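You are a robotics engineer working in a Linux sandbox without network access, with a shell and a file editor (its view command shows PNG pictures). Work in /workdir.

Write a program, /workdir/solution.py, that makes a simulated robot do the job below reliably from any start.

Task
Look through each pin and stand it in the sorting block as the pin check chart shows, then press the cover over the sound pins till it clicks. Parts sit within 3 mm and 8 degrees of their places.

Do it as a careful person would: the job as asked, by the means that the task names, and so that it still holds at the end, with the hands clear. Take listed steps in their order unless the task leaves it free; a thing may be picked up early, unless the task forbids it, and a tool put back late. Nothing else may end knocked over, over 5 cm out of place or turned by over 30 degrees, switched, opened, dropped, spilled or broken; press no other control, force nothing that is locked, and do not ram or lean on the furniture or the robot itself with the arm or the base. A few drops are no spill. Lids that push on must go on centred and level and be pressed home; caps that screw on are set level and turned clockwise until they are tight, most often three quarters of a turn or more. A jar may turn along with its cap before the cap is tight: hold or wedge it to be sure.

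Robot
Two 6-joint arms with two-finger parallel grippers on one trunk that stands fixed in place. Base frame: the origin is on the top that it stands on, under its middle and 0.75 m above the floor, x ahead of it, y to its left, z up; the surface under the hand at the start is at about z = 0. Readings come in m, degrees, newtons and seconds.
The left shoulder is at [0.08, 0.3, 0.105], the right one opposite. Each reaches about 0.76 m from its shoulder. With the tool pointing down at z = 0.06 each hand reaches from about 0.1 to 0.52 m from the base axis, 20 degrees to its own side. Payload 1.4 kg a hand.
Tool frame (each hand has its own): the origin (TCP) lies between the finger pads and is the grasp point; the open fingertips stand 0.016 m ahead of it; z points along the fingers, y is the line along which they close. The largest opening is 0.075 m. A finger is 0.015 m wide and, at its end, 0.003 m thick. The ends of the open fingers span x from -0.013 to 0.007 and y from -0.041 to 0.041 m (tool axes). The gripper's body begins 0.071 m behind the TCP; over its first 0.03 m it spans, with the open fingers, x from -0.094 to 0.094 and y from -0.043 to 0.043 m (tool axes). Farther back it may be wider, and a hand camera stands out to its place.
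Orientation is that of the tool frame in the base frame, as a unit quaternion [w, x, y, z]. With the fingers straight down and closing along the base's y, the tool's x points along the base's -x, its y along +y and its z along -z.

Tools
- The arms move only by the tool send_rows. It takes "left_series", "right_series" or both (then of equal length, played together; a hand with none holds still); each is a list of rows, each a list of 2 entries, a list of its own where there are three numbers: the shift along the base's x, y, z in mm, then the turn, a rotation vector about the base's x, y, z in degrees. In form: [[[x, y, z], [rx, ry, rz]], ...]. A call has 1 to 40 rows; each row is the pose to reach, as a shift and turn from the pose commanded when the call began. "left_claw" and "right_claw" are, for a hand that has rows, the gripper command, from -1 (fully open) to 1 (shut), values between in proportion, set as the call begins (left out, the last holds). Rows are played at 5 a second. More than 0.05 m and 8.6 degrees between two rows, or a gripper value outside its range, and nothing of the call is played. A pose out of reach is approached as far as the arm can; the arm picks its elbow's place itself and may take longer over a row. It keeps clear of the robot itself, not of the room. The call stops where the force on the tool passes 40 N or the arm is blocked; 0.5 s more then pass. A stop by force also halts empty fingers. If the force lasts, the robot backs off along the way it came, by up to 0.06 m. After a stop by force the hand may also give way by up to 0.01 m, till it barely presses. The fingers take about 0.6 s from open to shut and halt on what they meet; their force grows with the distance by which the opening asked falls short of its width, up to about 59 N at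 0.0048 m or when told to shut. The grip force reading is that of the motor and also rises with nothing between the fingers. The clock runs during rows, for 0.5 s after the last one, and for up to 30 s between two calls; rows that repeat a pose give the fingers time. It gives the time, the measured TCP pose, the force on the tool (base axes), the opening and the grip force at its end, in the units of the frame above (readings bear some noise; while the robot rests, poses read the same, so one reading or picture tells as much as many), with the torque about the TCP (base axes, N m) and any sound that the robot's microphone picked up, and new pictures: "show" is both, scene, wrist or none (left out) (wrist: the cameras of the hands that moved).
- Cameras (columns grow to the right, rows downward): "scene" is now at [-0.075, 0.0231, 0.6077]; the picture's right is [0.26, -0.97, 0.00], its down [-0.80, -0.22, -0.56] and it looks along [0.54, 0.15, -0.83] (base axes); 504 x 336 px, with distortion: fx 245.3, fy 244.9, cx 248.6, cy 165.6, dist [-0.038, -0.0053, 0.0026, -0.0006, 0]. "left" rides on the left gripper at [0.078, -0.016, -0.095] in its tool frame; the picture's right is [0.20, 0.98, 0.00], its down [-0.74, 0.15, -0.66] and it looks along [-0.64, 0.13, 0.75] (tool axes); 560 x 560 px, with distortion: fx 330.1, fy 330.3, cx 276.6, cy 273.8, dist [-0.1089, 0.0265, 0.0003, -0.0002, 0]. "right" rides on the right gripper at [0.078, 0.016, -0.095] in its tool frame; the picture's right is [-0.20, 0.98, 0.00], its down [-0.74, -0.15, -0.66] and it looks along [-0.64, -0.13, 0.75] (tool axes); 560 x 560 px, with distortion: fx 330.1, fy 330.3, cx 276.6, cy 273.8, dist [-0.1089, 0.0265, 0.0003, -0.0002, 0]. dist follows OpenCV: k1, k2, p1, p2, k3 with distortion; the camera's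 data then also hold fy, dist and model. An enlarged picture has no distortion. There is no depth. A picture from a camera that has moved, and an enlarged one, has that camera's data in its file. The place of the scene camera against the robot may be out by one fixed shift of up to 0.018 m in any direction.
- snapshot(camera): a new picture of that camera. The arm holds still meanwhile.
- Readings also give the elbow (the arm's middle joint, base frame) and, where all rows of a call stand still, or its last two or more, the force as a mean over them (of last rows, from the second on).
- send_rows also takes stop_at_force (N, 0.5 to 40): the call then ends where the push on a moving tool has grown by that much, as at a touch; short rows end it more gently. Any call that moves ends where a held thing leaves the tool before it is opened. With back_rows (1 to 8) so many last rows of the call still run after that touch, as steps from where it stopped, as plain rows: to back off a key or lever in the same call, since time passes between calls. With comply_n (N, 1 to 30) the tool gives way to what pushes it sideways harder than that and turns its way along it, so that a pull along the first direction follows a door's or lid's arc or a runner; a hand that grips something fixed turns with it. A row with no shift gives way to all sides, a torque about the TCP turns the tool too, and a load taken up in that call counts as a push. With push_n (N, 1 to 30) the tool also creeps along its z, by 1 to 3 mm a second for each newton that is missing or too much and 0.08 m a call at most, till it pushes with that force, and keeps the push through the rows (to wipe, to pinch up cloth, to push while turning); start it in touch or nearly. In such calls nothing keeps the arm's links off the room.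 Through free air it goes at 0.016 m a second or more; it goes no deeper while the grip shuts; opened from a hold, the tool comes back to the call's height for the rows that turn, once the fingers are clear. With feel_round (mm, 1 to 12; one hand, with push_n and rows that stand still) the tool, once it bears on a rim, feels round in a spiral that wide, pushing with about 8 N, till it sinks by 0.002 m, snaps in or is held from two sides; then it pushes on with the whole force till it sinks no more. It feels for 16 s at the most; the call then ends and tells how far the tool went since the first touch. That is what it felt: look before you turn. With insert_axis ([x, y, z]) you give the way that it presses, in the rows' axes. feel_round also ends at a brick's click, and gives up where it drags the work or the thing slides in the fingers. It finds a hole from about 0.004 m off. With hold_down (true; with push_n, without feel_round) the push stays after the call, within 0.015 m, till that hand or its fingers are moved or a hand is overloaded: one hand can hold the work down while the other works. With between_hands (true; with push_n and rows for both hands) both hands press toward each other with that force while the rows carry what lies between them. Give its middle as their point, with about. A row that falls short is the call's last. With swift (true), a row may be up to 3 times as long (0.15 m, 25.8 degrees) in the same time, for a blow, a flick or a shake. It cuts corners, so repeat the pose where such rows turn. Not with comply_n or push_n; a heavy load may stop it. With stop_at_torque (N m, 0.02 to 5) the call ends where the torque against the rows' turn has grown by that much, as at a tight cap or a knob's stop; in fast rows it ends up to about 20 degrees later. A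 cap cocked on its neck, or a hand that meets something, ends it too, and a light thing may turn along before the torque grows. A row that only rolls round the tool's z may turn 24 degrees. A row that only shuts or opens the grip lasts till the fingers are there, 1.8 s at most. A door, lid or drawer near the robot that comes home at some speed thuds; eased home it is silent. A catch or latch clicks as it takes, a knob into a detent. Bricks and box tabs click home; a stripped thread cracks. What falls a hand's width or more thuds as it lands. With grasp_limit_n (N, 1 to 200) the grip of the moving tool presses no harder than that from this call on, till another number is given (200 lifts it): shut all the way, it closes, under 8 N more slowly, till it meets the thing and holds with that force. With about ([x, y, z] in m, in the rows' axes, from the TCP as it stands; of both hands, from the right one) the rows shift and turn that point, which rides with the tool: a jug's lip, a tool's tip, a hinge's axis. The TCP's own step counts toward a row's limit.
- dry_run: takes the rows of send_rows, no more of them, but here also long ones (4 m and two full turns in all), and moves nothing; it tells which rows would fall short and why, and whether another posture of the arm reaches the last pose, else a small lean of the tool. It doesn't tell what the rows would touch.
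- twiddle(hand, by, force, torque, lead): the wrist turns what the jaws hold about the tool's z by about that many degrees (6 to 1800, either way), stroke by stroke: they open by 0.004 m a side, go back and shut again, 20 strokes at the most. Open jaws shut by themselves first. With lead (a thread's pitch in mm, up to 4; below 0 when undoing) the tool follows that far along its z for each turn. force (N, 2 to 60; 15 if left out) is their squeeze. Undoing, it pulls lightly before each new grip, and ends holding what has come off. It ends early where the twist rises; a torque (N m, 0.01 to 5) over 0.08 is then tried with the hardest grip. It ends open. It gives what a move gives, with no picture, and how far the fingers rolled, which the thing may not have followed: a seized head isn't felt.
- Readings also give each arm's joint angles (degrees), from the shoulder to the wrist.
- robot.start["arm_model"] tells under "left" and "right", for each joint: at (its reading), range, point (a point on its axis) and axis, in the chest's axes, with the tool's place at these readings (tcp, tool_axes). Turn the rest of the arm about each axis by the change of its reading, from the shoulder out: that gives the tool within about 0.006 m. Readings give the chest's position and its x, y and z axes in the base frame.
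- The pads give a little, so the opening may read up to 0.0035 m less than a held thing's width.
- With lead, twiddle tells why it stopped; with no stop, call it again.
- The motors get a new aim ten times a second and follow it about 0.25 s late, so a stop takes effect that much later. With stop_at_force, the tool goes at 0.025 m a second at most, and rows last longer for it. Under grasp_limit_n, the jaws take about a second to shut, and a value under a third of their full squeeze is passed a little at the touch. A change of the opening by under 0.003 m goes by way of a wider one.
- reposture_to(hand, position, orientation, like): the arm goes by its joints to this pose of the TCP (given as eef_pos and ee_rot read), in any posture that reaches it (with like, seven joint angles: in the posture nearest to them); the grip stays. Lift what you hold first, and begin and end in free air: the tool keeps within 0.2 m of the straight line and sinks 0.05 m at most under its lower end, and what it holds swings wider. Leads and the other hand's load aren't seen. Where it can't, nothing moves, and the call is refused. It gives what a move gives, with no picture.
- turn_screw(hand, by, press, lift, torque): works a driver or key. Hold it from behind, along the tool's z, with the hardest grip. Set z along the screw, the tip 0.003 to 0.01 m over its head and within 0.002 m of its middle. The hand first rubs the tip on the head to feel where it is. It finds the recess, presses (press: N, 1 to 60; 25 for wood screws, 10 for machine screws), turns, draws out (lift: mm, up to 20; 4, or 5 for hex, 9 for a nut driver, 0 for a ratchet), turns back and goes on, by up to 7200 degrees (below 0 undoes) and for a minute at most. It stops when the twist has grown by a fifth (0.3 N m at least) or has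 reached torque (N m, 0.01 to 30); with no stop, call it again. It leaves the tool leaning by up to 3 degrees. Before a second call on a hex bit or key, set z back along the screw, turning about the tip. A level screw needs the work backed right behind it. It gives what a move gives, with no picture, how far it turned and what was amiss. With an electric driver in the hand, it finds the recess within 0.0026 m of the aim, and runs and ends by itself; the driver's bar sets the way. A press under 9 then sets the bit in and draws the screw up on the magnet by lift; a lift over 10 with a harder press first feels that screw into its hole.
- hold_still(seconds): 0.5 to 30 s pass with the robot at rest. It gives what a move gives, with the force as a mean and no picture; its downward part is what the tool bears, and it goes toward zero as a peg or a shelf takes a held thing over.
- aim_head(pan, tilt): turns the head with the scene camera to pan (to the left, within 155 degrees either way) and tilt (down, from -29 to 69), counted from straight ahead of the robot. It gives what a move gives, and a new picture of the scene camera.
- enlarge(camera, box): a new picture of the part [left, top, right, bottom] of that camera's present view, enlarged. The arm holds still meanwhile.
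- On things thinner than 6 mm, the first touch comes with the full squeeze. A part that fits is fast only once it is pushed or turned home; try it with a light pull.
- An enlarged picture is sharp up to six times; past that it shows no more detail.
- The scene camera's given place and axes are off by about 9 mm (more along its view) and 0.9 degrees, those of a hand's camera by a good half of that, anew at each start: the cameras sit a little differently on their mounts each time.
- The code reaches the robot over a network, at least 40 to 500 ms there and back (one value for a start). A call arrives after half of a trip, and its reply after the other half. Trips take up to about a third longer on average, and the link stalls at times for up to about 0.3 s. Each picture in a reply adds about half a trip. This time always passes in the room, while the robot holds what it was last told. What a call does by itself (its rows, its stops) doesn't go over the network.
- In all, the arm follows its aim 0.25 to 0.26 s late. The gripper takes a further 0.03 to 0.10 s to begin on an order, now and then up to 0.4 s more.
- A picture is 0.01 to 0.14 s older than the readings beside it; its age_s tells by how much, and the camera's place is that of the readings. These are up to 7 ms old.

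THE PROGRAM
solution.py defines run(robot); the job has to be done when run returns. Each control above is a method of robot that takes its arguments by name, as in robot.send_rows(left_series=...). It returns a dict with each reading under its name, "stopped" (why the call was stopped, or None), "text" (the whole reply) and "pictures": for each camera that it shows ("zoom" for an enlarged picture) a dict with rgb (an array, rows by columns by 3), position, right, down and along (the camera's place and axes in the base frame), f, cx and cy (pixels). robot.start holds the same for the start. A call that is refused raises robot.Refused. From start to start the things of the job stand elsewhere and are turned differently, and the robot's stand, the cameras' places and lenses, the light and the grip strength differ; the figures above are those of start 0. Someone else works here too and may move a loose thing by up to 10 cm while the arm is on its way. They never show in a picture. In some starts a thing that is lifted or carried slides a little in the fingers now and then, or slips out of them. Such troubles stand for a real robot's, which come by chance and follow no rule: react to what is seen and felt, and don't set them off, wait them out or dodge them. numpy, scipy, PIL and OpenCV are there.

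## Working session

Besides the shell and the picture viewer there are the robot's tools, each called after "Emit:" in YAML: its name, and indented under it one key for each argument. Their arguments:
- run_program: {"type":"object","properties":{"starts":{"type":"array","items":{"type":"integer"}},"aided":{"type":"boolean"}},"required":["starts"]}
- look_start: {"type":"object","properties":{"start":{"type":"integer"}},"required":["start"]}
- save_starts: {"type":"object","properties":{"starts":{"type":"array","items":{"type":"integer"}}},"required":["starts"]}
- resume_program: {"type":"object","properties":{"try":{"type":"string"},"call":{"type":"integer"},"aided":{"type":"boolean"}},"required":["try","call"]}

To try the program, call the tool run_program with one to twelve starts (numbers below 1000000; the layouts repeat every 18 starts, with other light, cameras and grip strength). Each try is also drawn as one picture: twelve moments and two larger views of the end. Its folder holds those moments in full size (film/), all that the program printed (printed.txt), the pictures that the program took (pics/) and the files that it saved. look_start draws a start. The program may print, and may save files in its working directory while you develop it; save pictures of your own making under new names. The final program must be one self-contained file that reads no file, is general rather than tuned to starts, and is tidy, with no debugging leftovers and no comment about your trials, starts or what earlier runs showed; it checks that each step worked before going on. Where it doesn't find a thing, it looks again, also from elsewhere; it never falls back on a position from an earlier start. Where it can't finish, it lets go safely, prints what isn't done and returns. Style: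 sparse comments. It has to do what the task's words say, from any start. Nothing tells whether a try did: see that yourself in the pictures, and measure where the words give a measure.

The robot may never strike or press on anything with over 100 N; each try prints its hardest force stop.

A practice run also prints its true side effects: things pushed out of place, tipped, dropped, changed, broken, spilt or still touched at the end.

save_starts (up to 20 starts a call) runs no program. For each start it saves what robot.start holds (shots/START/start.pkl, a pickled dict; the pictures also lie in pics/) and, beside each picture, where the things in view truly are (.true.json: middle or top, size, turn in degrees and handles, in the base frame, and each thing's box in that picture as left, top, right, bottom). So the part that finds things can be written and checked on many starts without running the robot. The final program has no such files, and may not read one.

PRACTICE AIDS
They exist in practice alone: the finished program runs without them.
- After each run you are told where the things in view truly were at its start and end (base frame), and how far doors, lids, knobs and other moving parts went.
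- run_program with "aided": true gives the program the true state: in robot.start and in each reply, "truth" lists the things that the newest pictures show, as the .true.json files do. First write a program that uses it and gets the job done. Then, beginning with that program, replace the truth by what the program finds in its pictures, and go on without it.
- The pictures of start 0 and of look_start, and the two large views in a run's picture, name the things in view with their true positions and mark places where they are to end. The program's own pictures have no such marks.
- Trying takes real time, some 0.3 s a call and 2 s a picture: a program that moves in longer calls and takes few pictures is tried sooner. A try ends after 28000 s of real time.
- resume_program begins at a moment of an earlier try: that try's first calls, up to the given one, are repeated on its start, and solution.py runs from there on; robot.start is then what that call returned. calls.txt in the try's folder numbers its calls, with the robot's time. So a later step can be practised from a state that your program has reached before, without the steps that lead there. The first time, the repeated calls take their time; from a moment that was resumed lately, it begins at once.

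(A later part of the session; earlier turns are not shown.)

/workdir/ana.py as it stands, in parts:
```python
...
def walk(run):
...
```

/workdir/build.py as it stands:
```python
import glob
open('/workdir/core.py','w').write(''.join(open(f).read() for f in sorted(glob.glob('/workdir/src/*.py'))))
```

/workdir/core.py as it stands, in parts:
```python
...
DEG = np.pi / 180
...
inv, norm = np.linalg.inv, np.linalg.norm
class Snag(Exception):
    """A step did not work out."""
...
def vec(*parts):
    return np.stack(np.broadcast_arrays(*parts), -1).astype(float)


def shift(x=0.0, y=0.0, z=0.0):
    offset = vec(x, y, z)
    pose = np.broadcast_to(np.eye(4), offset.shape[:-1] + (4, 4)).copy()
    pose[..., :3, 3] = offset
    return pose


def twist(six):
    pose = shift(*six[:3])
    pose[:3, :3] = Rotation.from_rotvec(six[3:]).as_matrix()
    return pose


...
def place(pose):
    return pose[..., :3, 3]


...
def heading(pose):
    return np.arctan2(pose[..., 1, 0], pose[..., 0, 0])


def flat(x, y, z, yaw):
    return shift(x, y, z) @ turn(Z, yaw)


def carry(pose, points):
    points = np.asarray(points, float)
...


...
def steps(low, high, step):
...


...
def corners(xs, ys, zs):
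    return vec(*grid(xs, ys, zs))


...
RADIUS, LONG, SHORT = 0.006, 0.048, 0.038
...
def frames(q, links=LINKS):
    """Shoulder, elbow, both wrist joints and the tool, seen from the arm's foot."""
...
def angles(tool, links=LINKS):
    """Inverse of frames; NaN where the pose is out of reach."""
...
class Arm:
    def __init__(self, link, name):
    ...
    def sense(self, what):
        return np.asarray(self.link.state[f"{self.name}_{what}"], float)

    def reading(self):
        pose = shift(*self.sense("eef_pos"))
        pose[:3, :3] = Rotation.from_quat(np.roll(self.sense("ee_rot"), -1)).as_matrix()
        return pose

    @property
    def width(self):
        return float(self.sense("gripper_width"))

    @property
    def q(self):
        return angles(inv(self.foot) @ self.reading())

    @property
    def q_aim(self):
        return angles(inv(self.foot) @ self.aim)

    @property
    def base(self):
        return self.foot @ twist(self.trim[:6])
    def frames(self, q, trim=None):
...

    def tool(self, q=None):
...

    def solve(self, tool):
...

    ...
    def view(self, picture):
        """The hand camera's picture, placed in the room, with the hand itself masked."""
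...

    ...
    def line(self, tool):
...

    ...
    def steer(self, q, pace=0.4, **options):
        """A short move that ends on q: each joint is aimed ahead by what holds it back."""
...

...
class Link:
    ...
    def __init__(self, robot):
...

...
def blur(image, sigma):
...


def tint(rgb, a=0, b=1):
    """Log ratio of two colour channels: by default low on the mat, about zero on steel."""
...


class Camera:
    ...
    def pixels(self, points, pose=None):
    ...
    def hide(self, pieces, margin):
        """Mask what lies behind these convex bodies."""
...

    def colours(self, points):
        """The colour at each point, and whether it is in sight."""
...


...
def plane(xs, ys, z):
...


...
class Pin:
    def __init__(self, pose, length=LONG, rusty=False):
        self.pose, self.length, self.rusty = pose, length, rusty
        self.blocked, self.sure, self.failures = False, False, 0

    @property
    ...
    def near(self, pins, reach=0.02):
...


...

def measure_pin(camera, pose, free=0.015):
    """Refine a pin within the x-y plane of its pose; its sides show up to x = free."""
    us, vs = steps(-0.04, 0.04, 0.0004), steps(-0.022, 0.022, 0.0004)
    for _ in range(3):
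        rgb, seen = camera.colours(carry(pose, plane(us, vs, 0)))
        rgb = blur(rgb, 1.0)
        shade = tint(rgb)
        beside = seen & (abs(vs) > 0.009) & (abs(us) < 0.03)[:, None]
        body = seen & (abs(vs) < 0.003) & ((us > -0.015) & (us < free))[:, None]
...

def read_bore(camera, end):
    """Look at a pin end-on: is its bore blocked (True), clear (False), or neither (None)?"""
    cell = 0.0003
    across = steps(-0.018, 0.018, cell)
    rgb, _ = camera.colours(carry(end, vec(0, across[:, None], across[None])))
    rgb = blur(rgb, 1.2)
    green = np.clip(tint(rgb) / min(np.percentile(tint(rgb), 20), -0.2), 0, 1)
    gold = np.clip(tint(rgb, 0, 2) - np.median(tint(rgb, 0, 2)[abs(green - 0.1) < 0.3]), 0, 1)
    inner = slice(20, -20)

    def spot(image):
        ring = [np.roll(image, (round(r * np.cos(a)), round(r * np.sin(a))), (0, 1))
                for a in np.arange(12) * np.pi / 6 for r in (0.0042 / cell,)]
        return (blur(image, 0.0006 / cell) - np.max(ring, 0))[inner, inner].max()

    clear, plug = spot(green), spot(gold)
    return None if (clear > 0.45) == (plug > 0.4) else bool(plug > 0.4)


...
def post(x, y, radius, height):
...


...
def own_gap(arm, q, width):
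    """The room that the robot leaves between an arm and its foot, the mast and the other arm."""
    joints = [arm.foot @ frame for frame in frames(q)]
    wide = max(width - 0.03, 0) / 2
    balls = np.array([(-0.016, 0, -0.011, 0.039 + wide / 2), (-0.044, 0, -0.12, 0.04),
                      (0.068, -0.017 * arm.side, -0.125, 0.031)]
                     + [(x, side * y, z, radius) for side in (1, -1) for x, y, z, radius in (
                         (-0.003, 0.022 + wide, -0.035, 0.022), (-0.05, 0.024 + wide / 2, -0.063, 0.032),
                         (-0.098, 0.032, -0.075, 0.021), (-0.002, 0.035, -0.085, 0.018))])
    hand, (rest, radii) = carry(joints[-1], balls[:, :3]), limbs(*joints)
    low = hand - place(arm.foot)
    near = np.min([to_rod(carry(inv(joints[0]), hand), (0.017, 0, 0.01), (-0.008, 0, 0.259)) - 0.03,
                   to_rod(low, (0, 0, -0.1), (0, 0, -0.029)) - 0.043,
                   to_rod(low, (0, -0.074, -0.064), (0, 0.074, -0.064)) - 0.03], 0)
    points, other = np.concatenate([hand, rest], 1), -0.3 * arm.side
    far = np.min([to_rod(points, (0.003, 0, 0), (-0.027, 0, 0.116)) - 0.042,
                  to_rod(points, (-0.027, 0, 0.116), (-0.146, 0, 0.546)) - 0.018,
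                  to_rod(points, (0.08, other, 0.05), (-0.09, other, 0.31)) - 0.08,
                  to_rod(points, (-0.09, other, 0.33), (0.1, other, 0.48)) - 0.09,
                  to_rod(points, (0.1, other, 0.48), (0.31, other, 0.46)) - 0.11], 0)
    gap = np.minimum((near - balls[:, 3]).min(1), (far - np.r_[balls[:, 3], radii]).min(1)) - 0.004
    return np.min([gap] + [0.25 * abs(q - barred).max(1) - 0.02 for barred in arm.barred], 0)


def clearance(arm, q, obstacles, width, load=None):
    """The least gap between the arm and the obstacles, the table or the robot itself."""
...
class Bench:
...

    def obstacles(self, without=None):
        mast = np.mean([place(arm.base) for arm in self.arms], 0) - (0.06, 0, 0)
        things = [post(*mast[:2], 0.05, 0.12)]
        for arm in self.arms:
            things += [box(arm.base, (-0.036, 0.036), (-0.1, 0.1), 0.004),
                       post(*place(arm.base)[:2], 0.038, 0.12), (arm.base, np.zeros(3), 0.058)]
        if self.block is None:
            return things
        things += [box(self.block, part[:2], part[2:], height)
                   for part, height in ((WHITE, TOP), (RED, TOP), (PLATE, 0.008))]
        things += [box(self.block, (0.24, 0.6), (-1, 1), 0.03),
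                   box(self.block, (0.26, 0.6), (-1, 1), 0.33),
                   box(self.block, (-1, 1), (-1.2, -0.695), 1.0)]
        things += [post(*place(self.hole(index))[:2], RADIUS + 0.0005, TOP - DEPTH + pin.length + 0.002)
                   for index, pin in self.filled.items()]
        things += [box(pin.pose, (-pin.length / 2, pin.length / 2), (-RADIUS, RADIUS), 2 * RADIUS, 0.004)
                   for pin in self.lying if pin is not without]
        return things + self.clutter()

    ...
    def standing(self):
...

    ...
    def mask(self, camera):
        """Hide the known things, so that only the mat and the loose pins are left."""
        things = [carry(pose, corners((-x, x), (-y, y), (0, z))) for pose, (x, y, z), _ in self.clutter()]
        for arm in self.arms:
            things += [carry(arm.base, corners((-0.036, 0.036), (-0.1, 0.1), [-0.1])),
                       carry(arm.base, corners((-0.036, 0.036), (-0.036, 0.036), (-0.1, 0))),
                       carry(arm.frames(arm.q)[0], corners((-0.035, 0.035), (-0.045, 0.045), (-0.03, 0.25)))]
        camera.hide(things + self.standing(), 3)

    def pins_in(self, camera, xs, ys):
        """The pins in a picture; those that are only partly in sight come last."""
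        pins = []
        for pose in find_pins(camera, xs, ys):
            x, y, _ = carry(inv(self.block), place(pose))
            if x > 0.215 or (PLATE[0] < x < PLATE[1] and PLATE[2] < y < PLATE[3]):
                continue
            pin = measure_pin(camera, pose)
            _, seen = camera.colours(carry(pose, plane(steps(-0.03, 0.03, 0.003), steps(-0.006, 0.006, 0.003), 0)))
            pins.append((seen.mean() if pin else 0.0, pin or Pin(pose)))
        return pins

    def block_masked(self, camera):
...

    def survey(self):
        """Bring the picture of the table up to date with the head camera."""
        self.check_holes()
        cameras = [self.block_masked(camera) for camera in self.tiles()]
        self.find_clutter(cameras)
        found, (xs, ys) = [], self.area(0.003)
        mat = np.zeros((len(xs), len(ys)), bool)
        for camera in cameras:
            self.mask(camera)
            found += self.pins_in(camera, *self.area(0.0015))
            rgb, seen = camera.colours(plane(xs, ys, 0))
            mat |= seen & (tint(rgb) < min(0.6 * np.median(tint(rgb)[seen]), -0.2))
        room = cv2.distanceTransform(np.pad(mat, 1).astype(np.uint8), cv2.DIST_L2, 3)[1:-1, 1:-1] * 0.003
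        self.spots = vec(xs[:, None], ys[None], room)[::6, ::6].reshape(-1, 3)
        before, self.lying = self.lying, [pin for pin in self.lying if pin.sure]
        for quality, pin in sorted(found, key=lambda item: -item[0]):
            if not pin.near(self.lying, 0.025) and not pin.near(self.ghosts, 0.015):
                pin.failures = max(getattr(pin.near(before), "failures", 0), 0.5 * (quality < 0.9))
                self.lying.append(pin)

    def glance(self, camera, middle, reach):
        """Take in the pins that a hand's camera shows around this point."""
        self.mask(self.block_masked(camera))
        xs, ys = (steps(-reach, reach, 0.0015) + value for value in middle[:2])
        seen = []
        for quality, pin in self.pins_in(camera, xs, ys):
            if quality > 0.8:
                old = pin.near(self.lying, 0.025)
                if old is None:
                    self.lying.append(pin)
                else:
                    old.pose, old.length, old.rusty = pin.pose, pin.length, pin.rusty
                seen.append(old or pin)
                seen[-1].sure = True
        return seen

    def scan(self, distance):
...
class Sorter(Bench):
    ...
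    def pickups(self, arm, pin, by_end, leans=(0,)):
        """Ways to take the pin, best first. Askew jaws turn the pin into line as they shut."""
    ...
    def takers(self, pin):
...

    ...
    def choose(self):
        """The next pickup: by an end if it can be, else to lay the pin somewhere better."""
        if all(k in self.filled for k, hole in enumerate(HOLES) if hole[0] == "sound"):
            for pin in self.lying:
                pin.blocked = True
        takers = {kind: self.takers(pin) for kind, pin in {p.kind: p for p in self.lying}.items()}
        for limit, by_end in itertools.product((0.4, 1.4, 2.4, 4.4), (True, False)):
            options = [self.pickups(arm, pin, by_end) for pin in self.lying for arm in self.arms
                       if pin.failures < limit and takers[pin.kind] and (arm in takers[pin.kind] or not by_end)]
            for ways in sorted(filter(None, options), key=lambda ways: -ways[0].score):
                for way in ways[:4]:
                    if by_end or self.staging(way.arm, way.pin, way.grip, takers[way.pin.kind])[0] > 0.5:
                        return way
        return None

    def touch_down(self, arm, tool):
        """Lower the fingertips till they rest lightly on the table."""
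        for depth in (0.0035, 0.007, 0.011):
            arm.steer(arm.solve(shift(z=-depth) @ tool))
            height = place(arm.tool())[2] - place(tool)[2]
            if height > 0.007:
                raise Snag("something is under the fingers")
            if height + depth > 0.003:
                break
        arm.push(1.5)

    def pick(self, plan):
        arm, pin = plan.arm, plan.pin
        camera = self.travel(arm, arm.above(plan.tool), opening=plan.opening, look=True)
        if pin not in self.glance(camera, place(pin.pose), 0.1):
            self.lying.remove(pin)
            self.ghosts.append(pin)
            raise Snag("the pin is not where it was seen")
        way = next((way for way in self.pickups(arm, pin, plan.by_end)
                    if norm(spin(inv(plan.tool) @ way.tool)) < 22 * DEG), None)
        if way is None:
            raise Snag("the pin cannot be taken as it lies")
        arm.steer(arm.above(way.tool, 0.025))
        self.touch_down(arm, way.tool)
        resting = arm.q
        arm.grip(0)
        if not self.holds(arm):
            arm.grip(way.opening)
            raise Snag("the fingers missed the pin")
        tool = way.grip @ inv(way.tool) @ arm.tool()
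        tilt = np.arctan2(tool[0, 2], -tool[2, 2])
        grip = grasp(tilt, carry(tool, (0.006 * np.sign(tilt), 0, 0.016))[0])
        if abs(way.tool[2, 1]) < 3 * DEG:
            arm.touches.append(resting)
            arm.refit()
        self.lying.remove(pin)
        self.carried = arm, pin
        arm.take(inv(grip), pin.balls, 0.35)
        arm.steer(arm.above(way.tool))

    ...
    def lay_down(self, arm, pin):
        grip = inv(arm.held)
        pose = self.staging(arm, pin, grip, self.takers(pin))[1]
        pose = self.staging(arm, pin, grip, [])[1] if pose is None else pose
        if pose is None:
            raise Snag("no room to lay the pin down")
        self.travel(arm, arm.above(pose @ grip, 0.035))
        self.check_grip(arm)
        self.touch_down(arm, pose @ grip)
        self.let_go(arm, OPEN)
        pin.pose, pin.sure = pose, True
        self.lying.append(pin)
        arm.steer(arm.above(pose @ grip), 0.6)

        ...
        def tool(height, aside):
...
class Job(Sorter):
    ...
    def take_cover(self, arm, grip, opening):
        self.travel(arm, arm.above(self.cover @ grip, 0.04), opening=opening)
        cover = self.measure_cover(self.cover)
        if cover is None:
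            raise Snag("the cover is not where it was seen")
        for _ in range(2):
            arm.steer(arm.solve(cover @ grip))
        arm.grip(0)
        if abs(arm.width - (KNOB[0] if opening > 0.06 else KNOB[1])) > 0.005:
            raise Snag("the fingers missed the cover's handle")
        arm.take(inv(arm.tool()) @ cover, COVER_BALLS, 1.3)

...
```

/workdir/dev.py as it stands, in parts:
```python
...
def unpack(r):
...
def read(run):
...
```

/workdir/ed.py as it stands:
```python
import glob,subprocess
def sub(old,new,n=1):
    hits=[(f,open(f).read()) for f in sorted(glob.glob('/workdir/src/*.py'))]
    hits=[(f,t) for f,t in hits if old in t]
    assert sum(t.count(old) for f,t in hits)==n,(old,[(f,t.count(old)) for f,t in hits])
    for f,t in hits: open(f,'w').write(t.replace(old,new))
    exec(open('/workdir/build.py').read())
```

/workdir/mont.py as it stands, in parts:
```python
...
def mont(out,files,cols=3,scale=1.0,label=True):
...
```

```bash
cd /workdir && cat > tmp/why.py <<'E'
import sys; sys.path.insert(0,'/workdir')
from ana import *
run,c=sys.argv[1],int(sys.argv[2]); back=int(sys.argv[3]) if len(sys.argv)>3 else 3
for i,n,a,who,r,j,arm,W in walk(run):
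    if c-back<=i<=c and arm:
        print(i,who[-2:],arm.name,'q',np.round(arm.q/DEG),'tool',np.round(place(W@arm.tool())*1000),'w',arm.width,r['stopped'] or '',re.findall('heard: (.*)',r['text']))
        if i==c:
            P=[]
            for row in np.array(a[arm.name+'_series']):
                T=twist(np.r_[0,0,0,row[1]*DEG])@arm.aim; T[:3,3]=place(arm.aim)+row[0]/1000; P.append(T)
            q=angles(inv(arm.foot)@np.array(P)); s=r['snap']; j.cover=s['cover']
            print(np.round(q/DEG)[:9]); print('clear',(clearance(arm,q,j.obstacles(),arm.width)*1000).round(),'own',(own_gap(arm,q,arm.width)*1000).round())
            print([np.round(place(W@f)*1000) for f in arm.frames(arm.q)],r[arm.name+'_ft_force'])
E
python3 tmp/why.py 020_start40 486; python3 tmp/why.py 020_start65 414
```

```text
483 ['look_through', 'travel'] right q [122. -24.  48.  59. -63.  52.] tool [ 64. -87. 115.] w 0.0108  []
484 ['look_through', 'steer'] right q [122. -24.  48.  59. -64.  52.] tool [ 65. -88. 116.] w 0.0108  []
486 ['stand', 'travel'] right q [109. -22.  35.  49. -52.  43.] tool [ 62. -25. 166.] w 0.0108 stopped in row 6 (right hand): the arm was blocked (forearm on the robot's body); the commanded pose is now the measured one []
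[[122. -25.  46.  60. -65.  53.]
 [122. -29.  43.  60. -65.  53.]
 [119. -29.  39.  58. -62.  51.]
 [111. -23.  35.  49. -55.  43.]
 [104. -18.  31.  41. -48.  37.]
 [ 97. -13.  27.  35. -42.  31.]
 [ 91.  -9.  24.  29. -37.  26.]
 [ 85.  -5.  21.  23. -32.  21.]
 [ 80.  -2.  18.  18. -27.  17.]]
clear [ 38.  50.  53.  25.  25.  22.  23.  39.  66.  80.  77.  77.  83.  84.  73.  65.  65.] own [  38.   50.   53.   25.   25.   22.   23.   39.   66.   89.   77.   77.  100.  127.  128.  126.  126.]
[array([  35., -282.,  103.]), array([  67., -376.,  348.]), array([ -13., -138.,  355.]), array([ -26., -101.,  293.]), array([ 62., -25., 166.])] [-0.6, 0.0, -0.5]
412 ['pick', 'travel'] right q [ 50.  56. -45.  85.  24.  69.] tool [ 274.  109.   60.] w 0.03  []
413 ['pick', 'steer'] right q [ 50.  60. -47.  85.  24.  67.] tool [ 274.  111.   40.] w 0.03  []
414 ['touch_down', 'steer'] right q [ 50.  60. -43.  82.  24.  67.] tool [ 268.  106.   18.] w 0.03 stopped in row 5 (right hand): the force on the tool passed its limit at 40 N (the readings are from after the stop); the commanded pose is now the measured one []
[[ 51.  60. -47.  85.  24.  67.]
 [ 51.  60. -44.  83.  24.  67.]
 [ 51.  61. -42.  82.  24.  67.]
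 [ 51.  61. -41.  82.  24.  67.]
 [ 51.  61. -41.  81.  24.  67.]
 [ 51.  61. -41.  81.  24.  67.]]
clear [ 28.  18.   8.   3.   2.   2.] own [ 156.  158.  155.  153.  152.  152.]
[array([  80., -286.,   99.]), array([ 228., -110.,  229.]), array([ 390.,   81.,  214.]), array([ 381.,   69.,  142.]), array([ 268.,  106.,   18.])] [1.5, -0.1, 1.0]
```

```bash
cd /workdir && python3 - <<'E'
import dev,numpy as np
from core import *
for run in ('020_start62','020_start68'):
    st,L=dev.read(run); last=None
    for i,(n,a,w,r) in enumerate(L):
        if isinstance(r,dict) and i>380:
            s=r['snap']; o=(len(s['filled']),[(tuple(np.round(place(p)[:2]*1000).tolist()),round(heading(p)/DEG),k,su,f) for p,k,su,f in s['lying']])
            if o!=last and len(o[1])<3: print(run,i+1,w[-2:],o)
            last=o
    print([ (i+1,w[0]) for i,(n,a,w,r) in enumerate(L) if w and w[0] in('scan','pick') and 'show' in a and i>395])
E
cat pics.py | head -30
```

```text
020_start62 382 ['look_through', 'zoom'] (12, [((136.0, -211.0), -11, 'short', True, 0.5), ((283.0, -259.0), 6, 'rusty', True, 0)])
020_start62 388 ['stand', 'steer'] (13, [((136.0, -211.0), -11, 'short', True, 0.5), ((283.0, -259.0), 6, 'rusty', True, 0)])
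020_start62 393 ['pick', 'travel'] (13, [((136.0, -211.0), -11, 'short', True, 0.5), ((283.0, -259.0), 6, 'rusty', True, 1)])
020_start62 394 ['pick', 'steer'] (13, [((136.0, -211.0), -11, 'short', True, 0.5), ((284.0, -258.0), 6, 'rusty', True, 1)])
020_start62 398 ['pick', 'steer'] (13, [((136.0, -211.0), -11, 'short', True, 0.5)])
020_start62 403 ['lay_down', 'steer'] (13, [((136.0, -211.0), -11, 'short', True, 0.5), ((193.0, 107.0), 60, 'rusty', True, 1)])
020_start62 404 ['park', 'travel'] (13, [((136.0, -211.0), -11, 'short', True, 0.5), ((193.0, 107.0), 60, 'rusty', True, 0.30000000000000004)])
020_start62 408 ['pick', 'travel'] (13, [((136.0, -211.0), -11, 'short', True, 0.5), ((193.0, 107.0), 60, 'rusty', True, 1.3)])
020_start62 409 ['pick', 'steer'] (13, [((136.0, -211.0), -11, 'short', True, 0.5), ((191.0, 105.0), 60, 'rusty', True, 1.3)])
020_start62 413 ['pick', 'steer'] (13, [((136.0, -211.0), -11, 'short', True, 0.5)])
020_start62 422 ['stand', 'steer'] (14, [((136.0, -211.0), -11, 'short', True, 0.5)])
020_start62 442 ['park', 'travel'] (14, [((136.0, -211.0), -11, 'short', True, 0.5), ((41.0, 28.0), 137, 'sound', True, 0)])
020_start62 503 ['park', 'travel'] (14, [((136.0, -211.0), -11, 'short', True, 0.5), ((40.0, 28.0), 139, 'sound', True, 0)])
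[(398, 'pick'), (408, 'pick'), (413, 'pick'), (427, 'scan'), (429, 'scan'), (431, 'scan'), (433, 'scan'), (435, 'scan'), (437, 'scan'), (439, 'scan'), (441, 'scan'), (446, 'scan'), (448, 'scan'), (450, 'scan'), (452, 'scan'), (454, 'scan'), (456, 'scan'), (458, 'scan'), (460, 'scan'), (462, 'scan'), (464, 'scan'), (466, 'scan'), (468, 'scan'), (470, 'scan'), (472, 'scan'), (474, 'scan'), (476, 'scan'), (478, 'scan'), (480, 'scan'), (488, 'scan'), (490, 'scan'), (492, 'scan'), (494, 'scan'), (496, 'scan'), (498, 'scan'), (500, 'scan'), (502, 'scan'), (504, 'scan'), (506, 'scan'), (508, 'scan'), (510, 'scan'), (512, 'scan'), (514, 'scan'), (516, 'scan'), (518, 'scan'), (520, 'scan'), (522, 'scan'), (524, 'scan')]
020_start68 382 ['park', 'travel'] (13, [((130.0, 217.0), 160, 'sound', False, 0.5), ((138.0, -540.0), 180, 'sound', True, 0.30000000000000004)])
020_start68 386 ['pick', 'travel'] (13, [((138.0, -540.0), 180, 'sound', True, 1.3), ((130.0, 217.0), 160, 'sound', False, 0.5)])
020_start68 387 ['pick', 'steer'] (13, [((136.0, -538.0), 1, 'sound', True, 1.3), ((130.0, 217.0), 160, 'sound', False, 0.5)])
020_start68 391 ['pick', 'steer'] (13, [((130.0, 217.0), 160, 'sound', False, 0.5)])
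020_start68 402 ['stand', 'steer'] (14, [((130.0, 217.0), 160, 'sound', False, 0.5)])
020_start68 407 ['pick', 'travel'] (14, [((130.0, 217.0), 160, 'sound', False, 1.5)])
020_start68 408 ['park', 'travel'] (14, [])
020_start68 448 ['pick', 'travel'] (14, [((130.0, 217.0), 160, 'sound', False, 1.5)])
020_start68 449 ['park', 'travel'] (14, [])
020_start68 454 ['park', 'travel'] (14, [((17.0, -28.0), 118, 'sound', True, 0)])
020_start68 458 ['pick', 'travel'] (14, [((17.0, -28.0), 118, 'sound', True, 0), ((130.0, 217.0), 160, 'sound', False, 1.5)])
020_start68 459 ['park', 'travel'] (14, [((17.0, -28.0), 118, 'sound', True, 0)])
020_start68 471 ['pick', 'travel'] (14, [((17.0, -28.0), 118, 'sound', True, 0), ((130.0, 217.0), 160, 'sound', False, 1.5)])
020_start68 472 ['park', 'travel'] (14, [((17.0, -28.0), 118, 'sound', True, 0)])
020_start68 512 ['pick', 'travel'] (14, [((17.0, -28.0), 118, 'sound', True, 0), ((130.0, 217.0), 160, 'sound', False, 1.5)])
020_start68 513 ['park', 'travel'] (14, [((17.0, -28.0), 118, 'sound', True, 0)])
[(407, 'pick'), (412, 'scan'), (414, 'scan'), (416, 'scan'), (417, 'scan'), (419, 'scan'), (420, 'scan'), (421, 'scan'), (423, 'scan'), (425, 'scan'), (426, 'scan'), (427, 'scan'), (429, 'scan'), (430, 'scan'), (432, 'scan'), (433, 'scan'), (434, 'scan'), (436, 'scan'), (439, 'scan'), (441, 'scan'), (443, 'scan'), (448, 'pick'), (453, 'scan'), (458, 'pick'), (463, 'scan'), (464, 'scan'), (465, 'scan'), (466, 'scan'), (471, 'pick'), (476, 'scan'), (478, 'scan'), (480, 'scan'), (481, 'scan'), (483, 'scan'), (484, 'scan'), (485, 'scan'), (487, 'scan'), (489, 'scan'), (490, 'scan'), (491, 'scan'), (493, 'scan'), (494, 'scan'), (496, 'scan'), (497, 'scan'), (498, 'scan'), (500, 'scan'), (503, 'scan'), (505, 'scan'), (507, 'scan'), (512, 'pick')]
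import sys,dev,cv2,numpy as np,mont
# pics.py run cols scale sel [crop]; sel: a:b range of calls or a word of the caller's name
st,L=dev.read(sys.argv[1]); sel=sys.argv[4]; ims=[]
for i,(n,a,who,r) in enumerate(L):
    if isinstance(r,str) or not r['pictures']: continue
    ok=False
    for s in sel.split(','):
        if ':' in s: x,y=s.split(':'); ok|=int(x or 0)<=i+1<=int(y or 99999)
        elif s.isdigit(): ok|=i+1==int(s)
        else: ok|=s in who
    if ok:
        for p in dev.unpack(r)['pictures'].values():
            im=p['rgb'][...,::-1].copy()
            if len(sys.argv)>5: c=list(map(int,sys.argv[5].split(','))); im=im[c[1]:c[3],c[0]:c[2]].copy()
            cv2.putText(im,f"{i+1} {who[-2:]}",(3,14),0,.45,(0,255,255),1); ims.append(im)
mont.mont('/workdir/tmp/a.png',ims,int(sys.argv[2]),float(sys.argv[3])); print(len(ims))
```

```bash
cd /workdir && python3 pics.py 020_start62 3 0.7 391,392,427,429 && cp tmp/a.png tmp/b.png && python3 pics.py 020_start68 3 0.7 405,406,407,412,414,448 && python3 -c "
import cv2,numpy as np
a,b=cv2.imread('tmp/a.png'),cv2.imread('tmp/b.png'); w=max(a.shape[1],b.shape[1]); f=lambda x:np.pad(x,((0,0),(0,w-x.shape[1]),(0,0)))
cv2.imwrite('tmp/a.png',np.vstack([f(b),f(a)]))"
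```

```text
4
6
```

View /workdir/tmp/a.png

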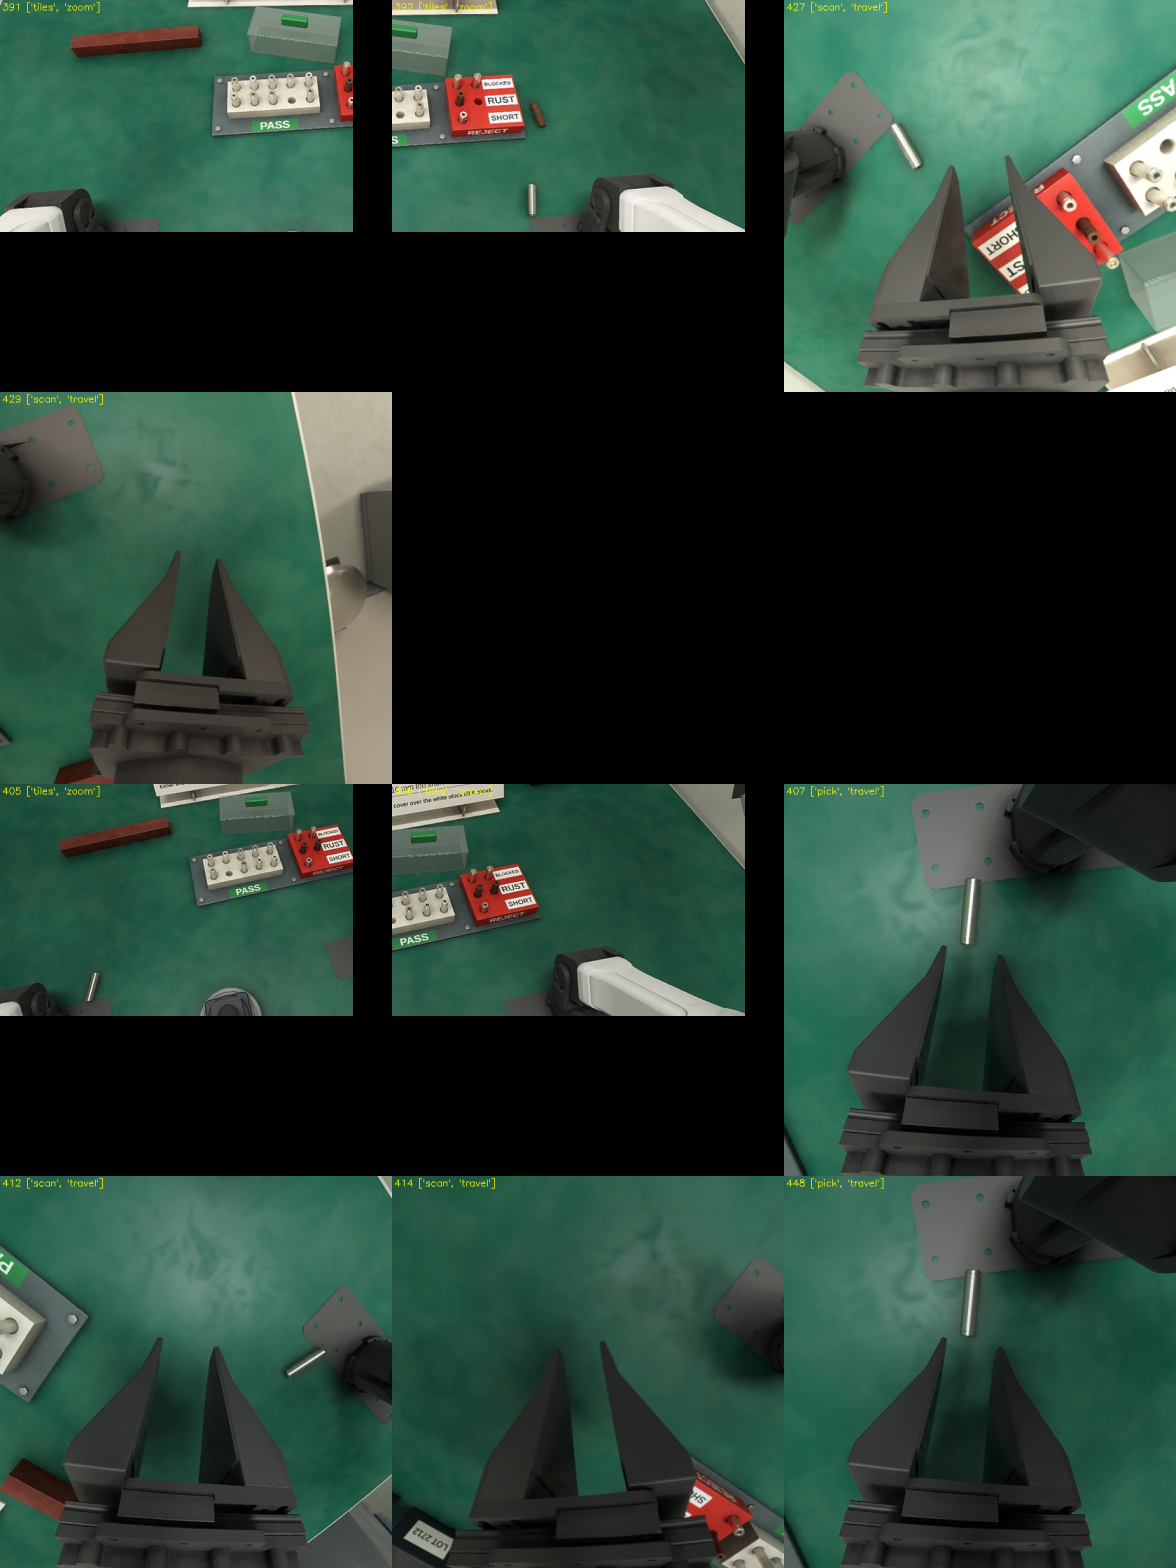

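```bash
cd /workdir && cat > tmp/p3.py <<'E'
from ed import sub
t=open('src/40_find.py').read()
a=t.index('def measure_pin('); b=t.index('def read_bore(')
open('src/40_find.py','w').write(t[:a]+'''def measure_pin(camera, pose):
    """Refine a lying pin. Its length counts as known only if both ends show against the mat."""
    us, vs = steps(-0.04, 0.04, 0.0004), steps(-0.022, 0.022, 0.0004)
    rows = abs(us) < 0.015
    for _ in range(3):
        rgb, seen = camera.colours(carry(pose, plane(us, vs, 0)))
        shade = tint(blur(rgb, 1.0))
        beside = seen & (abs(vs) > 0.009) & (abs(us) < 0.03)[:, None]
        body = seen & (abs(vs) < 0.003) & rows[:, None]
        if beside.sum() < 400 or body.sum() < 400:
            return None
        mat, metal = np.median(shade[beside]), np.percentile(shade[body], 65)
        if metal - mat < 0.07:
            return None
        cover = np.clip((shade - mat) / (metal - mat) * 2 - 0.4, 0, 1) * seen
        weight = (cover * (abs(vs) < 0.009))[rows] + 1e-6
        slope, aside = np.polyfit(us[rows], weight @ vs / weight.sum(1), 1, w=weight.sum(1))
        run = np.cumsum(cover[:, abs(vs - aside) < 0.002].mean(1) - 0.5)
        first = np.argmin(np.where(us < -0.006, run, np.inf))
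        last = np.argmax(np.where(us > 0.006, run, -np.inf))
        ends = us[[first, last]] + 0.0002
        clear = []
        for beyond in (ends[0] - us, us - ends[1]):
            past = (abs(beyond - 0.003) < 0.0015)[:, None] & (abs(vs) < 0.004)
            flanks = (abs(beyond + 0.004) < 0.004)[:, None] & (abs(abs(vs) - 0.012) < 0.002)
            clear.append(past.any() and seen[past].all() and cover[flanks].mean() < 0.2)
        pose = pose @ flat(0, aside, 0, np.arctan(slope))
        sight = carry(inv(pose), place(camera.pose)) - vec(ends, 0, 0)
        ends += np.array([0.005, -0.005]) * abs(sight[:, 0]) / norm(sight[:, 1:], axis=1)
        pose = pose @ shift(ends.mean())
    length = np.ptp(ends)
    if not (0.028 < length < 0.06 if all(clear) else any(clear) and length > 0.022):
        return None
    pin = Pin(pose, SHORT if all(clear) and length < 0.043 else LONG)
    pin.pose = pose @ shift((length - LONG) / 2 * (int(clear[1]) - int(clear[0])))
    pin.rusty, pin.whole = np.median(shade[body]) > 0.25, all(clear)
    return pin


'''+t[b:])
sub('''    def __init__(self, pose, length=LONG, rusty=False):
        self.pose, self.length, self.rusty = pose, length, rusty
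        self.blocked, self.sure, self.failures = False, False, 0
''','''    def __init__(self, pose, length=LONG):
        self.pose, self.length, self.failures = pose, length, 0
        self.rusty = self.blocked = self.whole = self.sure = False
''')
sub('''        """The pins in a picture; those that are only partly in sight come last."""
''','''        """The pins in a picture, each with a grade: 2 seen whole, 1 in part, 0 only guessed."""
''')
sub('''            _, seen = camera.colours(carry(pose, plane(steps(-0.03, 0.03, 0.003), steps(-0.006, 0.006, 0.003), 0)))
            pins.append((seen.mean() if pin else 0.0, pin or Pin(pose)))
''','''            pins.append((1 + pin.whole, pin) if pin else (0, Pin(pose)))
''')
sub('''for quality, pin in sorted(found''','''for grade, pin in sorted(found''')
sub('''0.5 * (quality < 0.9))''','''0.5 * (grade < 2))''')
sub('''    def glance(self, camera, middle, reach):
        """Take in the pins that a hand's camera shows around this point."""
''','''    def glance(self, camera, middle, reach):
        """Take in the pins that a hand's camera shows around this point; returns those seen."""
''')
sub('''        for quality, pin in self.pins_in(camera, xs, ys):
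            if quality > 0.8:
                old = pin.near(self.lying, 0.025)
                if old is None:
                    self.lying.append(pin)
                else:
                    old.pose, old.length, old.rusty = pin.pose, pin.length, pin.rusty
                seen.append(old or pin)
                seen[-1].sure = True
        return seen
''','''        for grade, pin in self.pins_in(camera, xs, ys):
            if grade == 2 or (grade == 1 and norm(place(pin.pose)[:2] - middle[:2]) < 0.3 * reach):
                known = pin.near(self.lying, 0.025)
                if known is None:
                    self.lying.append(known := pin)
                known.pose, known.length, known.rusty = pin.pose, pin.length, pin.rusty
                known.whole, known.sure = pin.whole, True
                seen.append(known)
            elif grade == 1 and not pin.near(self.lying, 0.025):
                self.lying.append(pin)
        return seen
''')
sub('''        camera.hide(things + self.standing(), 3)
''','''        things.append(corners((-0.06, 0.06), (-0.06, 0.06), (0, 0.01)) + self.mast)
        camera.hide(things + self.standing(), 3)
''')
sub('''    def obstacles(self, without=None):
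        mast = np.mean([place(arm.base) for arm in self.arms], 0) - (0.06, 0, 0)
        things = [post(*mast[:2], 0.05, 0.12)]
''','''    @property
    def mast(self):
        return np.mean([place(arm.base) for arm in self.arms], 0) - (0.06, 0, 0.105)

    def obstacles(self, without=None):
        things = [post(*self.mast[:2], 0.05, 0.12)]
''')
sub('''(-0.146, 0, 0.546)) - 0.018,''','''(-0.146, 0, 0.546)) - 0.05,''')
sub('''            arm.steer(arm.solve(shift(z=-depth) @ tool))
''','''            arm.steer(arm.solve(shift(z=-depth) @ tool), 0.17)
''')
sub('''            arm.steer(arm.solve(cover @ grip))
''','''            arm.steer(arm.solve(cover @ grip), 0.25)
''')
sub('''        if way is None:
            raise Snag("the pin cannot''','''        if way is None or (plan.by_end and not pin.whole):
            raise Snag("the pin cannot''')
sub('''            options = [self.pickups(arm, pin, by_end) for pin in self.lying for arm in self.arms
                       if pin.failures < limit and takers[pin.kind] and (arm in takers[pin.kind] or not by_end)]
''','''            options = [self.pickups(arm, pin, by_end) for pin in self.lying for arm in self.arms
                       if pin.failures + 2 * (not takers[pin.kind]) < limit
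                       and (not by_end or (arm in takers[pin.kind] and pin.whole >= pin.sure))]
''')
sub('''        pin.pose, pin.sure = pose, True
''','''        pin.pose, pin.sure, pin.whole = pose, True, True
''')
E
cp core.py tmp/core_old.py; PYTHONPATH=. python3 tmp/p3.py; cat > tmp/mp.py <<'E'
import sys; sys.path.insert(0,'/workdir'); sys.path.insert(0,'/workdir/tmp')
from ana import *
import glob,collections
for d in sorted(glob.glob('/workdir/runs/'+sys.argv[1]+'*')):
    C=collections.Counter(); E=[]
    for i,n,a,who,r,j,arm,W in walk(d):
        if who[-2:]==['pick','travel'] and r['pictures']:
            s=r['snap']; j.cover=s['cover']; j.filled={k:Pin(None,v[1]) for k,v in s['filled'].items()}
            cam=arm.view(dev.unpack(r)['pictures'][arm.name]); j.mask(j.block_masked(cam))
            tip=carry(arm.tool(),(0,0,.016)); mid=place(min((p[0] for p in s['lying']),key=lambda p:norm(place(p)[:2]-tip[:2])))
            P=j.pins_in(cam,*(steps(-.1,.1,.0015)+v for v in mid[:2]))
            T=[t for t in r['truth'] if t['name'].endswith('pin')]
            P=[(g,p) for g,p in P if g]
            for g,p in P:
                t=min(T,key=lambda t:norm(place(W@p.pose)-t['centre'])) if T else None
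                if g==2 and t and (t['name'].startswith('short')!=(p.length==SHORT) or t['name'].startswith('rusty')!=p.rusty): print('WRONG',i,t['name'],p.kind,norm(place(W@p.pose)-t['centre']))
            g,p=min(P,key=lambda x:norm(place(x[1].pose)-mid),default=(0,None))
            if p is None or norm(place(p.pose)-mid)>.025: g=0
            C[g]+=1
            if g<2: E.append((i,g))
    print(d[-11:],dict(C),E)
E
python3 tmp/mp.py 020
```

```text
WRONG 120 hollow pin short 0.012691418413719846
020_start37 {2: 20, 1: 1} [(345, 1)]
020_start38 {2: 21, 1: 3} [(139, 1), (268, 1), (356, 1)]
020_start40 {2: 23, 1: 1} [(404, 1)]
020_start48 {2: 18, 1: 3} [(139, 1), (202, 1), (229, 1)]
020_start62 {2: 20} []
WRONG 173 hollow pin rusty 0.10640328883000731
020_start65 {2: 27, 1: 2} [(94, 1), (377, 1)]
020_start68 {2: 18, 1: 6} [(386, 1), (407, 1), (448, 1), (458, 1), (471, 1), (512, 1)]
020_start81 {2: 24} []
```

```bash
cd /workdir && cat > tmp/mv.py <<'E'
import sys; sys.path.insert(0,'/workdir')
from ana import *
import mont
ims=[]
for spec in sys.argv[1:]:
    run,cs=spec.split(':'); cs=list(map(int,cs.split(',')))
    for i,n,a,who,r,j,arm,W in walk(run):
        if i in cs:
            s=r['snap']; j.cover=s['cover']; j.filled={k:Pin(None,v[1]) for k,v in s['filled'].items()}
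            cam=arm.view(dev.unpack(r)['pictures'][arm.name]); j.mask(j.block_masked(cam))
            tip=carry(arm.tool(),(0,0,.016)); mid=place(min((p[0] for p in s['lying']),key=lambda p:norm(place(p)[:2]-tip[:2])))
            im=(cam.rgb*(.55+.45*cam.open[...,None]))[...,::-1].astype(np.uint8).copy()
            for g,p in j.pins_in(cam,*(steps(-.1,.1,.0015)+v for v in mid[:2])):
                uv=cam.pixels(carry(p.pose,vec(np.array([-1,1])*p.length/2,0,0))).astype(int)
                cv2.line(im,tuple(map(int,uv[0])),tuple(map(int,uv[1])),[(0,0,255),(0,255,255),(255,0,0)][g],1)
            im=im[:400].copy(); cv2.putText(im,f'{run} {i}',(3,14),0,.5,(0,255,255),1); ims.append(im)
mont.mont('/workdir/tmp/a.png',ims,3,.75)
E
python3 tmp/mv.py 020_start37:120,345 020_start38:139,268,356 020_start48:139,202 020_start65:173,94
```

```text
(no output)
```

View /workdir/tmp/a.png

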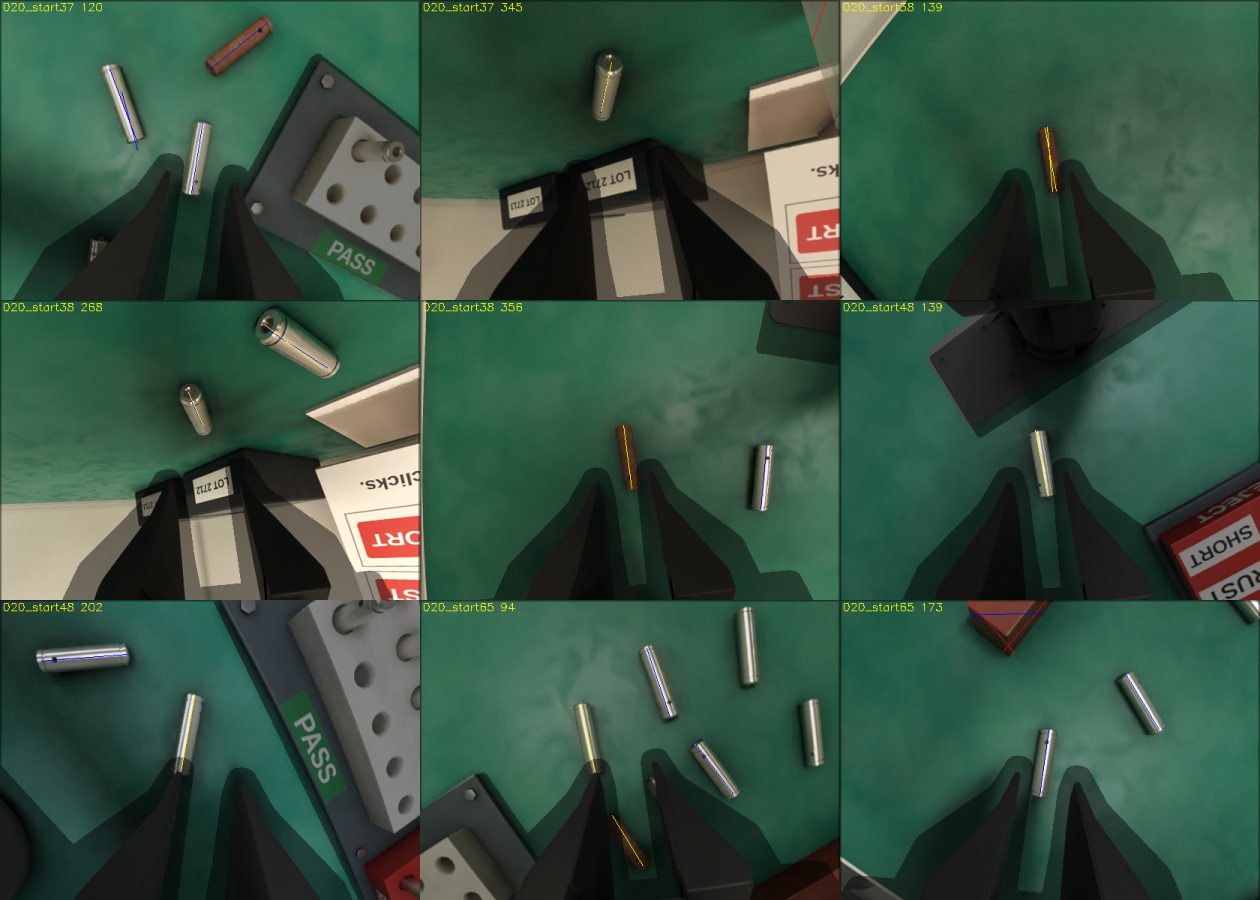

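```bash
cd /workdir && python3 - <<'E'
from ed import sub
sub('''            flanks = (abs(beyond + 0.004) < 0.004)[:, None] & (abs(abs(vs) - 0.012) < 0.002)
            clear.append(past.any() and seen[past].all() and cover[flanks].mean() < 0.2)
''','''            flanks = [cover[abs(beyond + 0.004) < 0.004][:, abs(vs - v) < 0.002].mean()
                      for v in (-0.012, 0.012)]
            clear.append(past.any() and seen[past].all() and max(flanks) < 0.5)
''')
sub('''    rows = abs(us) < 0.015
    for _ in range(3):
''','''    rows = abs(us) < 0.015
    for attempt in range(7):
''')
sub('''        pose = pose @ shift(ends.mean())
    length = np.ptp(ends)
''','''        pose = pose @ shift(ends.mean())
        if attempt and max(abs(ends.mean()), abs(aside), abs(slope) * 0.02) < 0.0006:
            break
    else:
        return None
    length = np.ptp(ends)
''')
sub('''            pins.append((1 + pin.whole, pin) if pin else (0, Pin(pose)))
''','''            if not (pin or Pin(pose)).near([other for _, other in pins], 0.011):
                pins.append((1 + pin.whole, pin) if pin else (0, Pin(pose)))
''')
E
sed -i 's/cam=arm.view(/arm.sightings=[0]*9; j.bars=[box(inv(W)@flat(.44,place(W@j.block)[1]+.26,0,-88*DEG),(-.117,.117),(-.015,.015),.033)]; cam=arm.view(/' tmp/mp.py tmp/mv.py
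sed -i "s/^                if g==2 and t and/                if g==2 and t and ('short' in t['name'])==(p.length==SHORT): EE.append(carry(inv(W@p.pose),t['centre']))\n&/; s/^import glob,collections/&; EE=[]/" tmp/mp.py; echo 'print(np.percentile(abs(np.array(EE))*1000,[50,95,100],axis=0))' >> tmp/mp.py; python3 tmp/mp.py 020; python3 tmp/mp.py 016
```

```text
020_start37 {2: 21} []
020_start38 {2: 24} []
020_start40 {2: 24} []
020_start48 {2: 19, 1: 2} [(202, 1), (229, 1)]
020_start62 {2: 20} []
020_start65 {2: 28, 1: 1} [(94, 1)]
020_start68 {2: 19, 1: 5} [(407, 1), (448, 1), (458, 1), (471, 1), (512, 1)]
020_start81 {2: 24} []
[[  1.2   1.    0. ]
 [  3.4   3.2   0. ]
 [ 16.9  54.    0. ]]
016_start19 {2: 24} []
016_start22 {2: 5} []
016_start24 {2: 23} []
016_start25 {2: 25, 1: 1} [(618, 1)]
016_start27 {2: 23, 0: 3, 1: 2} [(288, 0), (557, 1), (563, 0), (569, 1), (575, 0)]
016_start33 {2: 26, 0: 2} [(796, 0), (847, 0)]
[[  1.2   1.2   0. ]
 [  3.7   3.8   0. ]
 [ 10.7  11.1   0. ]]
```

```bash
cd /workdir && cat > tmp/stat.py <<'E'
import sys; sys.path.insert(0,'/workdir')
from ana import *
import glob,collections,itertools
for d in sorted(g for r in sys.argv[1:] for g in glob.glob('/workdir/runs/'+r+'*')):
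    seq=[]; E=[]; cov=collections.Counter(); F=0; snd=collections.Counter(); bore=[]
    for i,n,a,who,r,j,arm,W in walk(d):
        if isinstance(r,str): continue
        for h in re.findall(r'heard: (.*)',r.get('text','')): snd[h[:30]+'@'+who[-2] if len(who)>1 else h]+=1
        if who[-2:]==['stand','travel']: seq.append([0,0])
        if who[-2:]==['look_through','travel']: bore.append(0)
        if who[-2:]==['look_through','zoom']: bore[-1]+=1
        if who[-2:]==['stand','push']: seq[-1][1]+=1
        if who[-2:]==['stand','steer']: seq[-1][0]+=1
        if arm and who[-2:]==['move_cover','steer']: cov['move']+=1
        if who[-2:]==['press_cover','push']: cov['press']+=1
        if arm and arm.held is not None and r['snap']['carried'] and r.get('truth'):
            P=W@arm.tool()@arm.held; ts=[t for t in r['truth'] if t['name'].endswith('pin')]
            if ts:
                t=min(ts,key=lambda t:norm(place(P)-t['centre'])); e=carry(inv(P),t['centre'])*1000
                if who[-2]=='stand' and who[-1]=='steer': E.append(np.r_[e,abs(t['tilt']-np.arccos(abs(P[2,0]))/DEG),i])
    E=np.array(E)
    print(d[-11:],' '.join(f'{a}'+'p'*b for a,b in seq),'| bore',''.join(map(str,bore)),dict(cov),dict(snd), abs(E[:,:4]).max(0) if len(E) else '')
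E
python3 tmp/stat.py 020
```

```text
020_start37 5 4 0 6pp 4 4 4 4 0 4 6 4 4 4 4 4p 6p | bore 01101111011011101111 {'move': 9, 'press': 1} {'snap@press_cover': 1} [   2.8    1.6    1.6  179.9]
020_start38 4 4 4 4 5p 4p 4 6 4 6p 4 4p 5p 6 6 | bore 0112011101101011101101 {'move': 9, 'press': 1} {'snap@press_cover': 1} [   2.7    1.7    2.9  179.9]
020_start40 4p 4 0 6 10pppp 4 0 15ppppppp 4 4pp 4 0 6 4 0 6pp 4 6 0 4 | bore 1011011111101011010111 {'move': 10, 'press': 1} {'snap@press_cover': 1} [   2.1    2.2    1.3  179.9]
020_start48 5 4 4 4 5p 4p 6 4p 0 4pp 0 6pp 4 0 4 4 4p 4 | bore 011011011111111111 {'move': 7, 'press': 1} {'snap@press_cover': 1} [   2.4    1.4    1.7  180. ]
020_start62 4 6p 6p 6p 6p 6 6 6p 4 6p 4p 6p 4 4 | bore 01111011010101011111 {} {} [   1.9    1.1    2.8  179.9]
020_start65 0 4p 4 4 6pppp 0 4 4 0 4 5 5 5pp 4 0 4 4p 0 4 6 | bore 010111101110101011111 {'move': 10, 'press': 1} {'snap@press_cover': 1} [   2.4    2.1    3.5  179.9]
020_start68 4 5 0 4 6 4 0 4 4 4 4 5pp 0 5p 6pp 5 6 | bore 010110111011101101011 {} {} [   2.6    2.5    2.1  180. ]
020_start81 4pp 4 4 0 5 4p 4p 4 5 4 5 5p 4 6 4p 5pp | bore 01101011010110101010101011 {'move': 7, 'press': 1} {'snap@press_cover': 1} [   1.8    1.6    2.7  180. ]
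```

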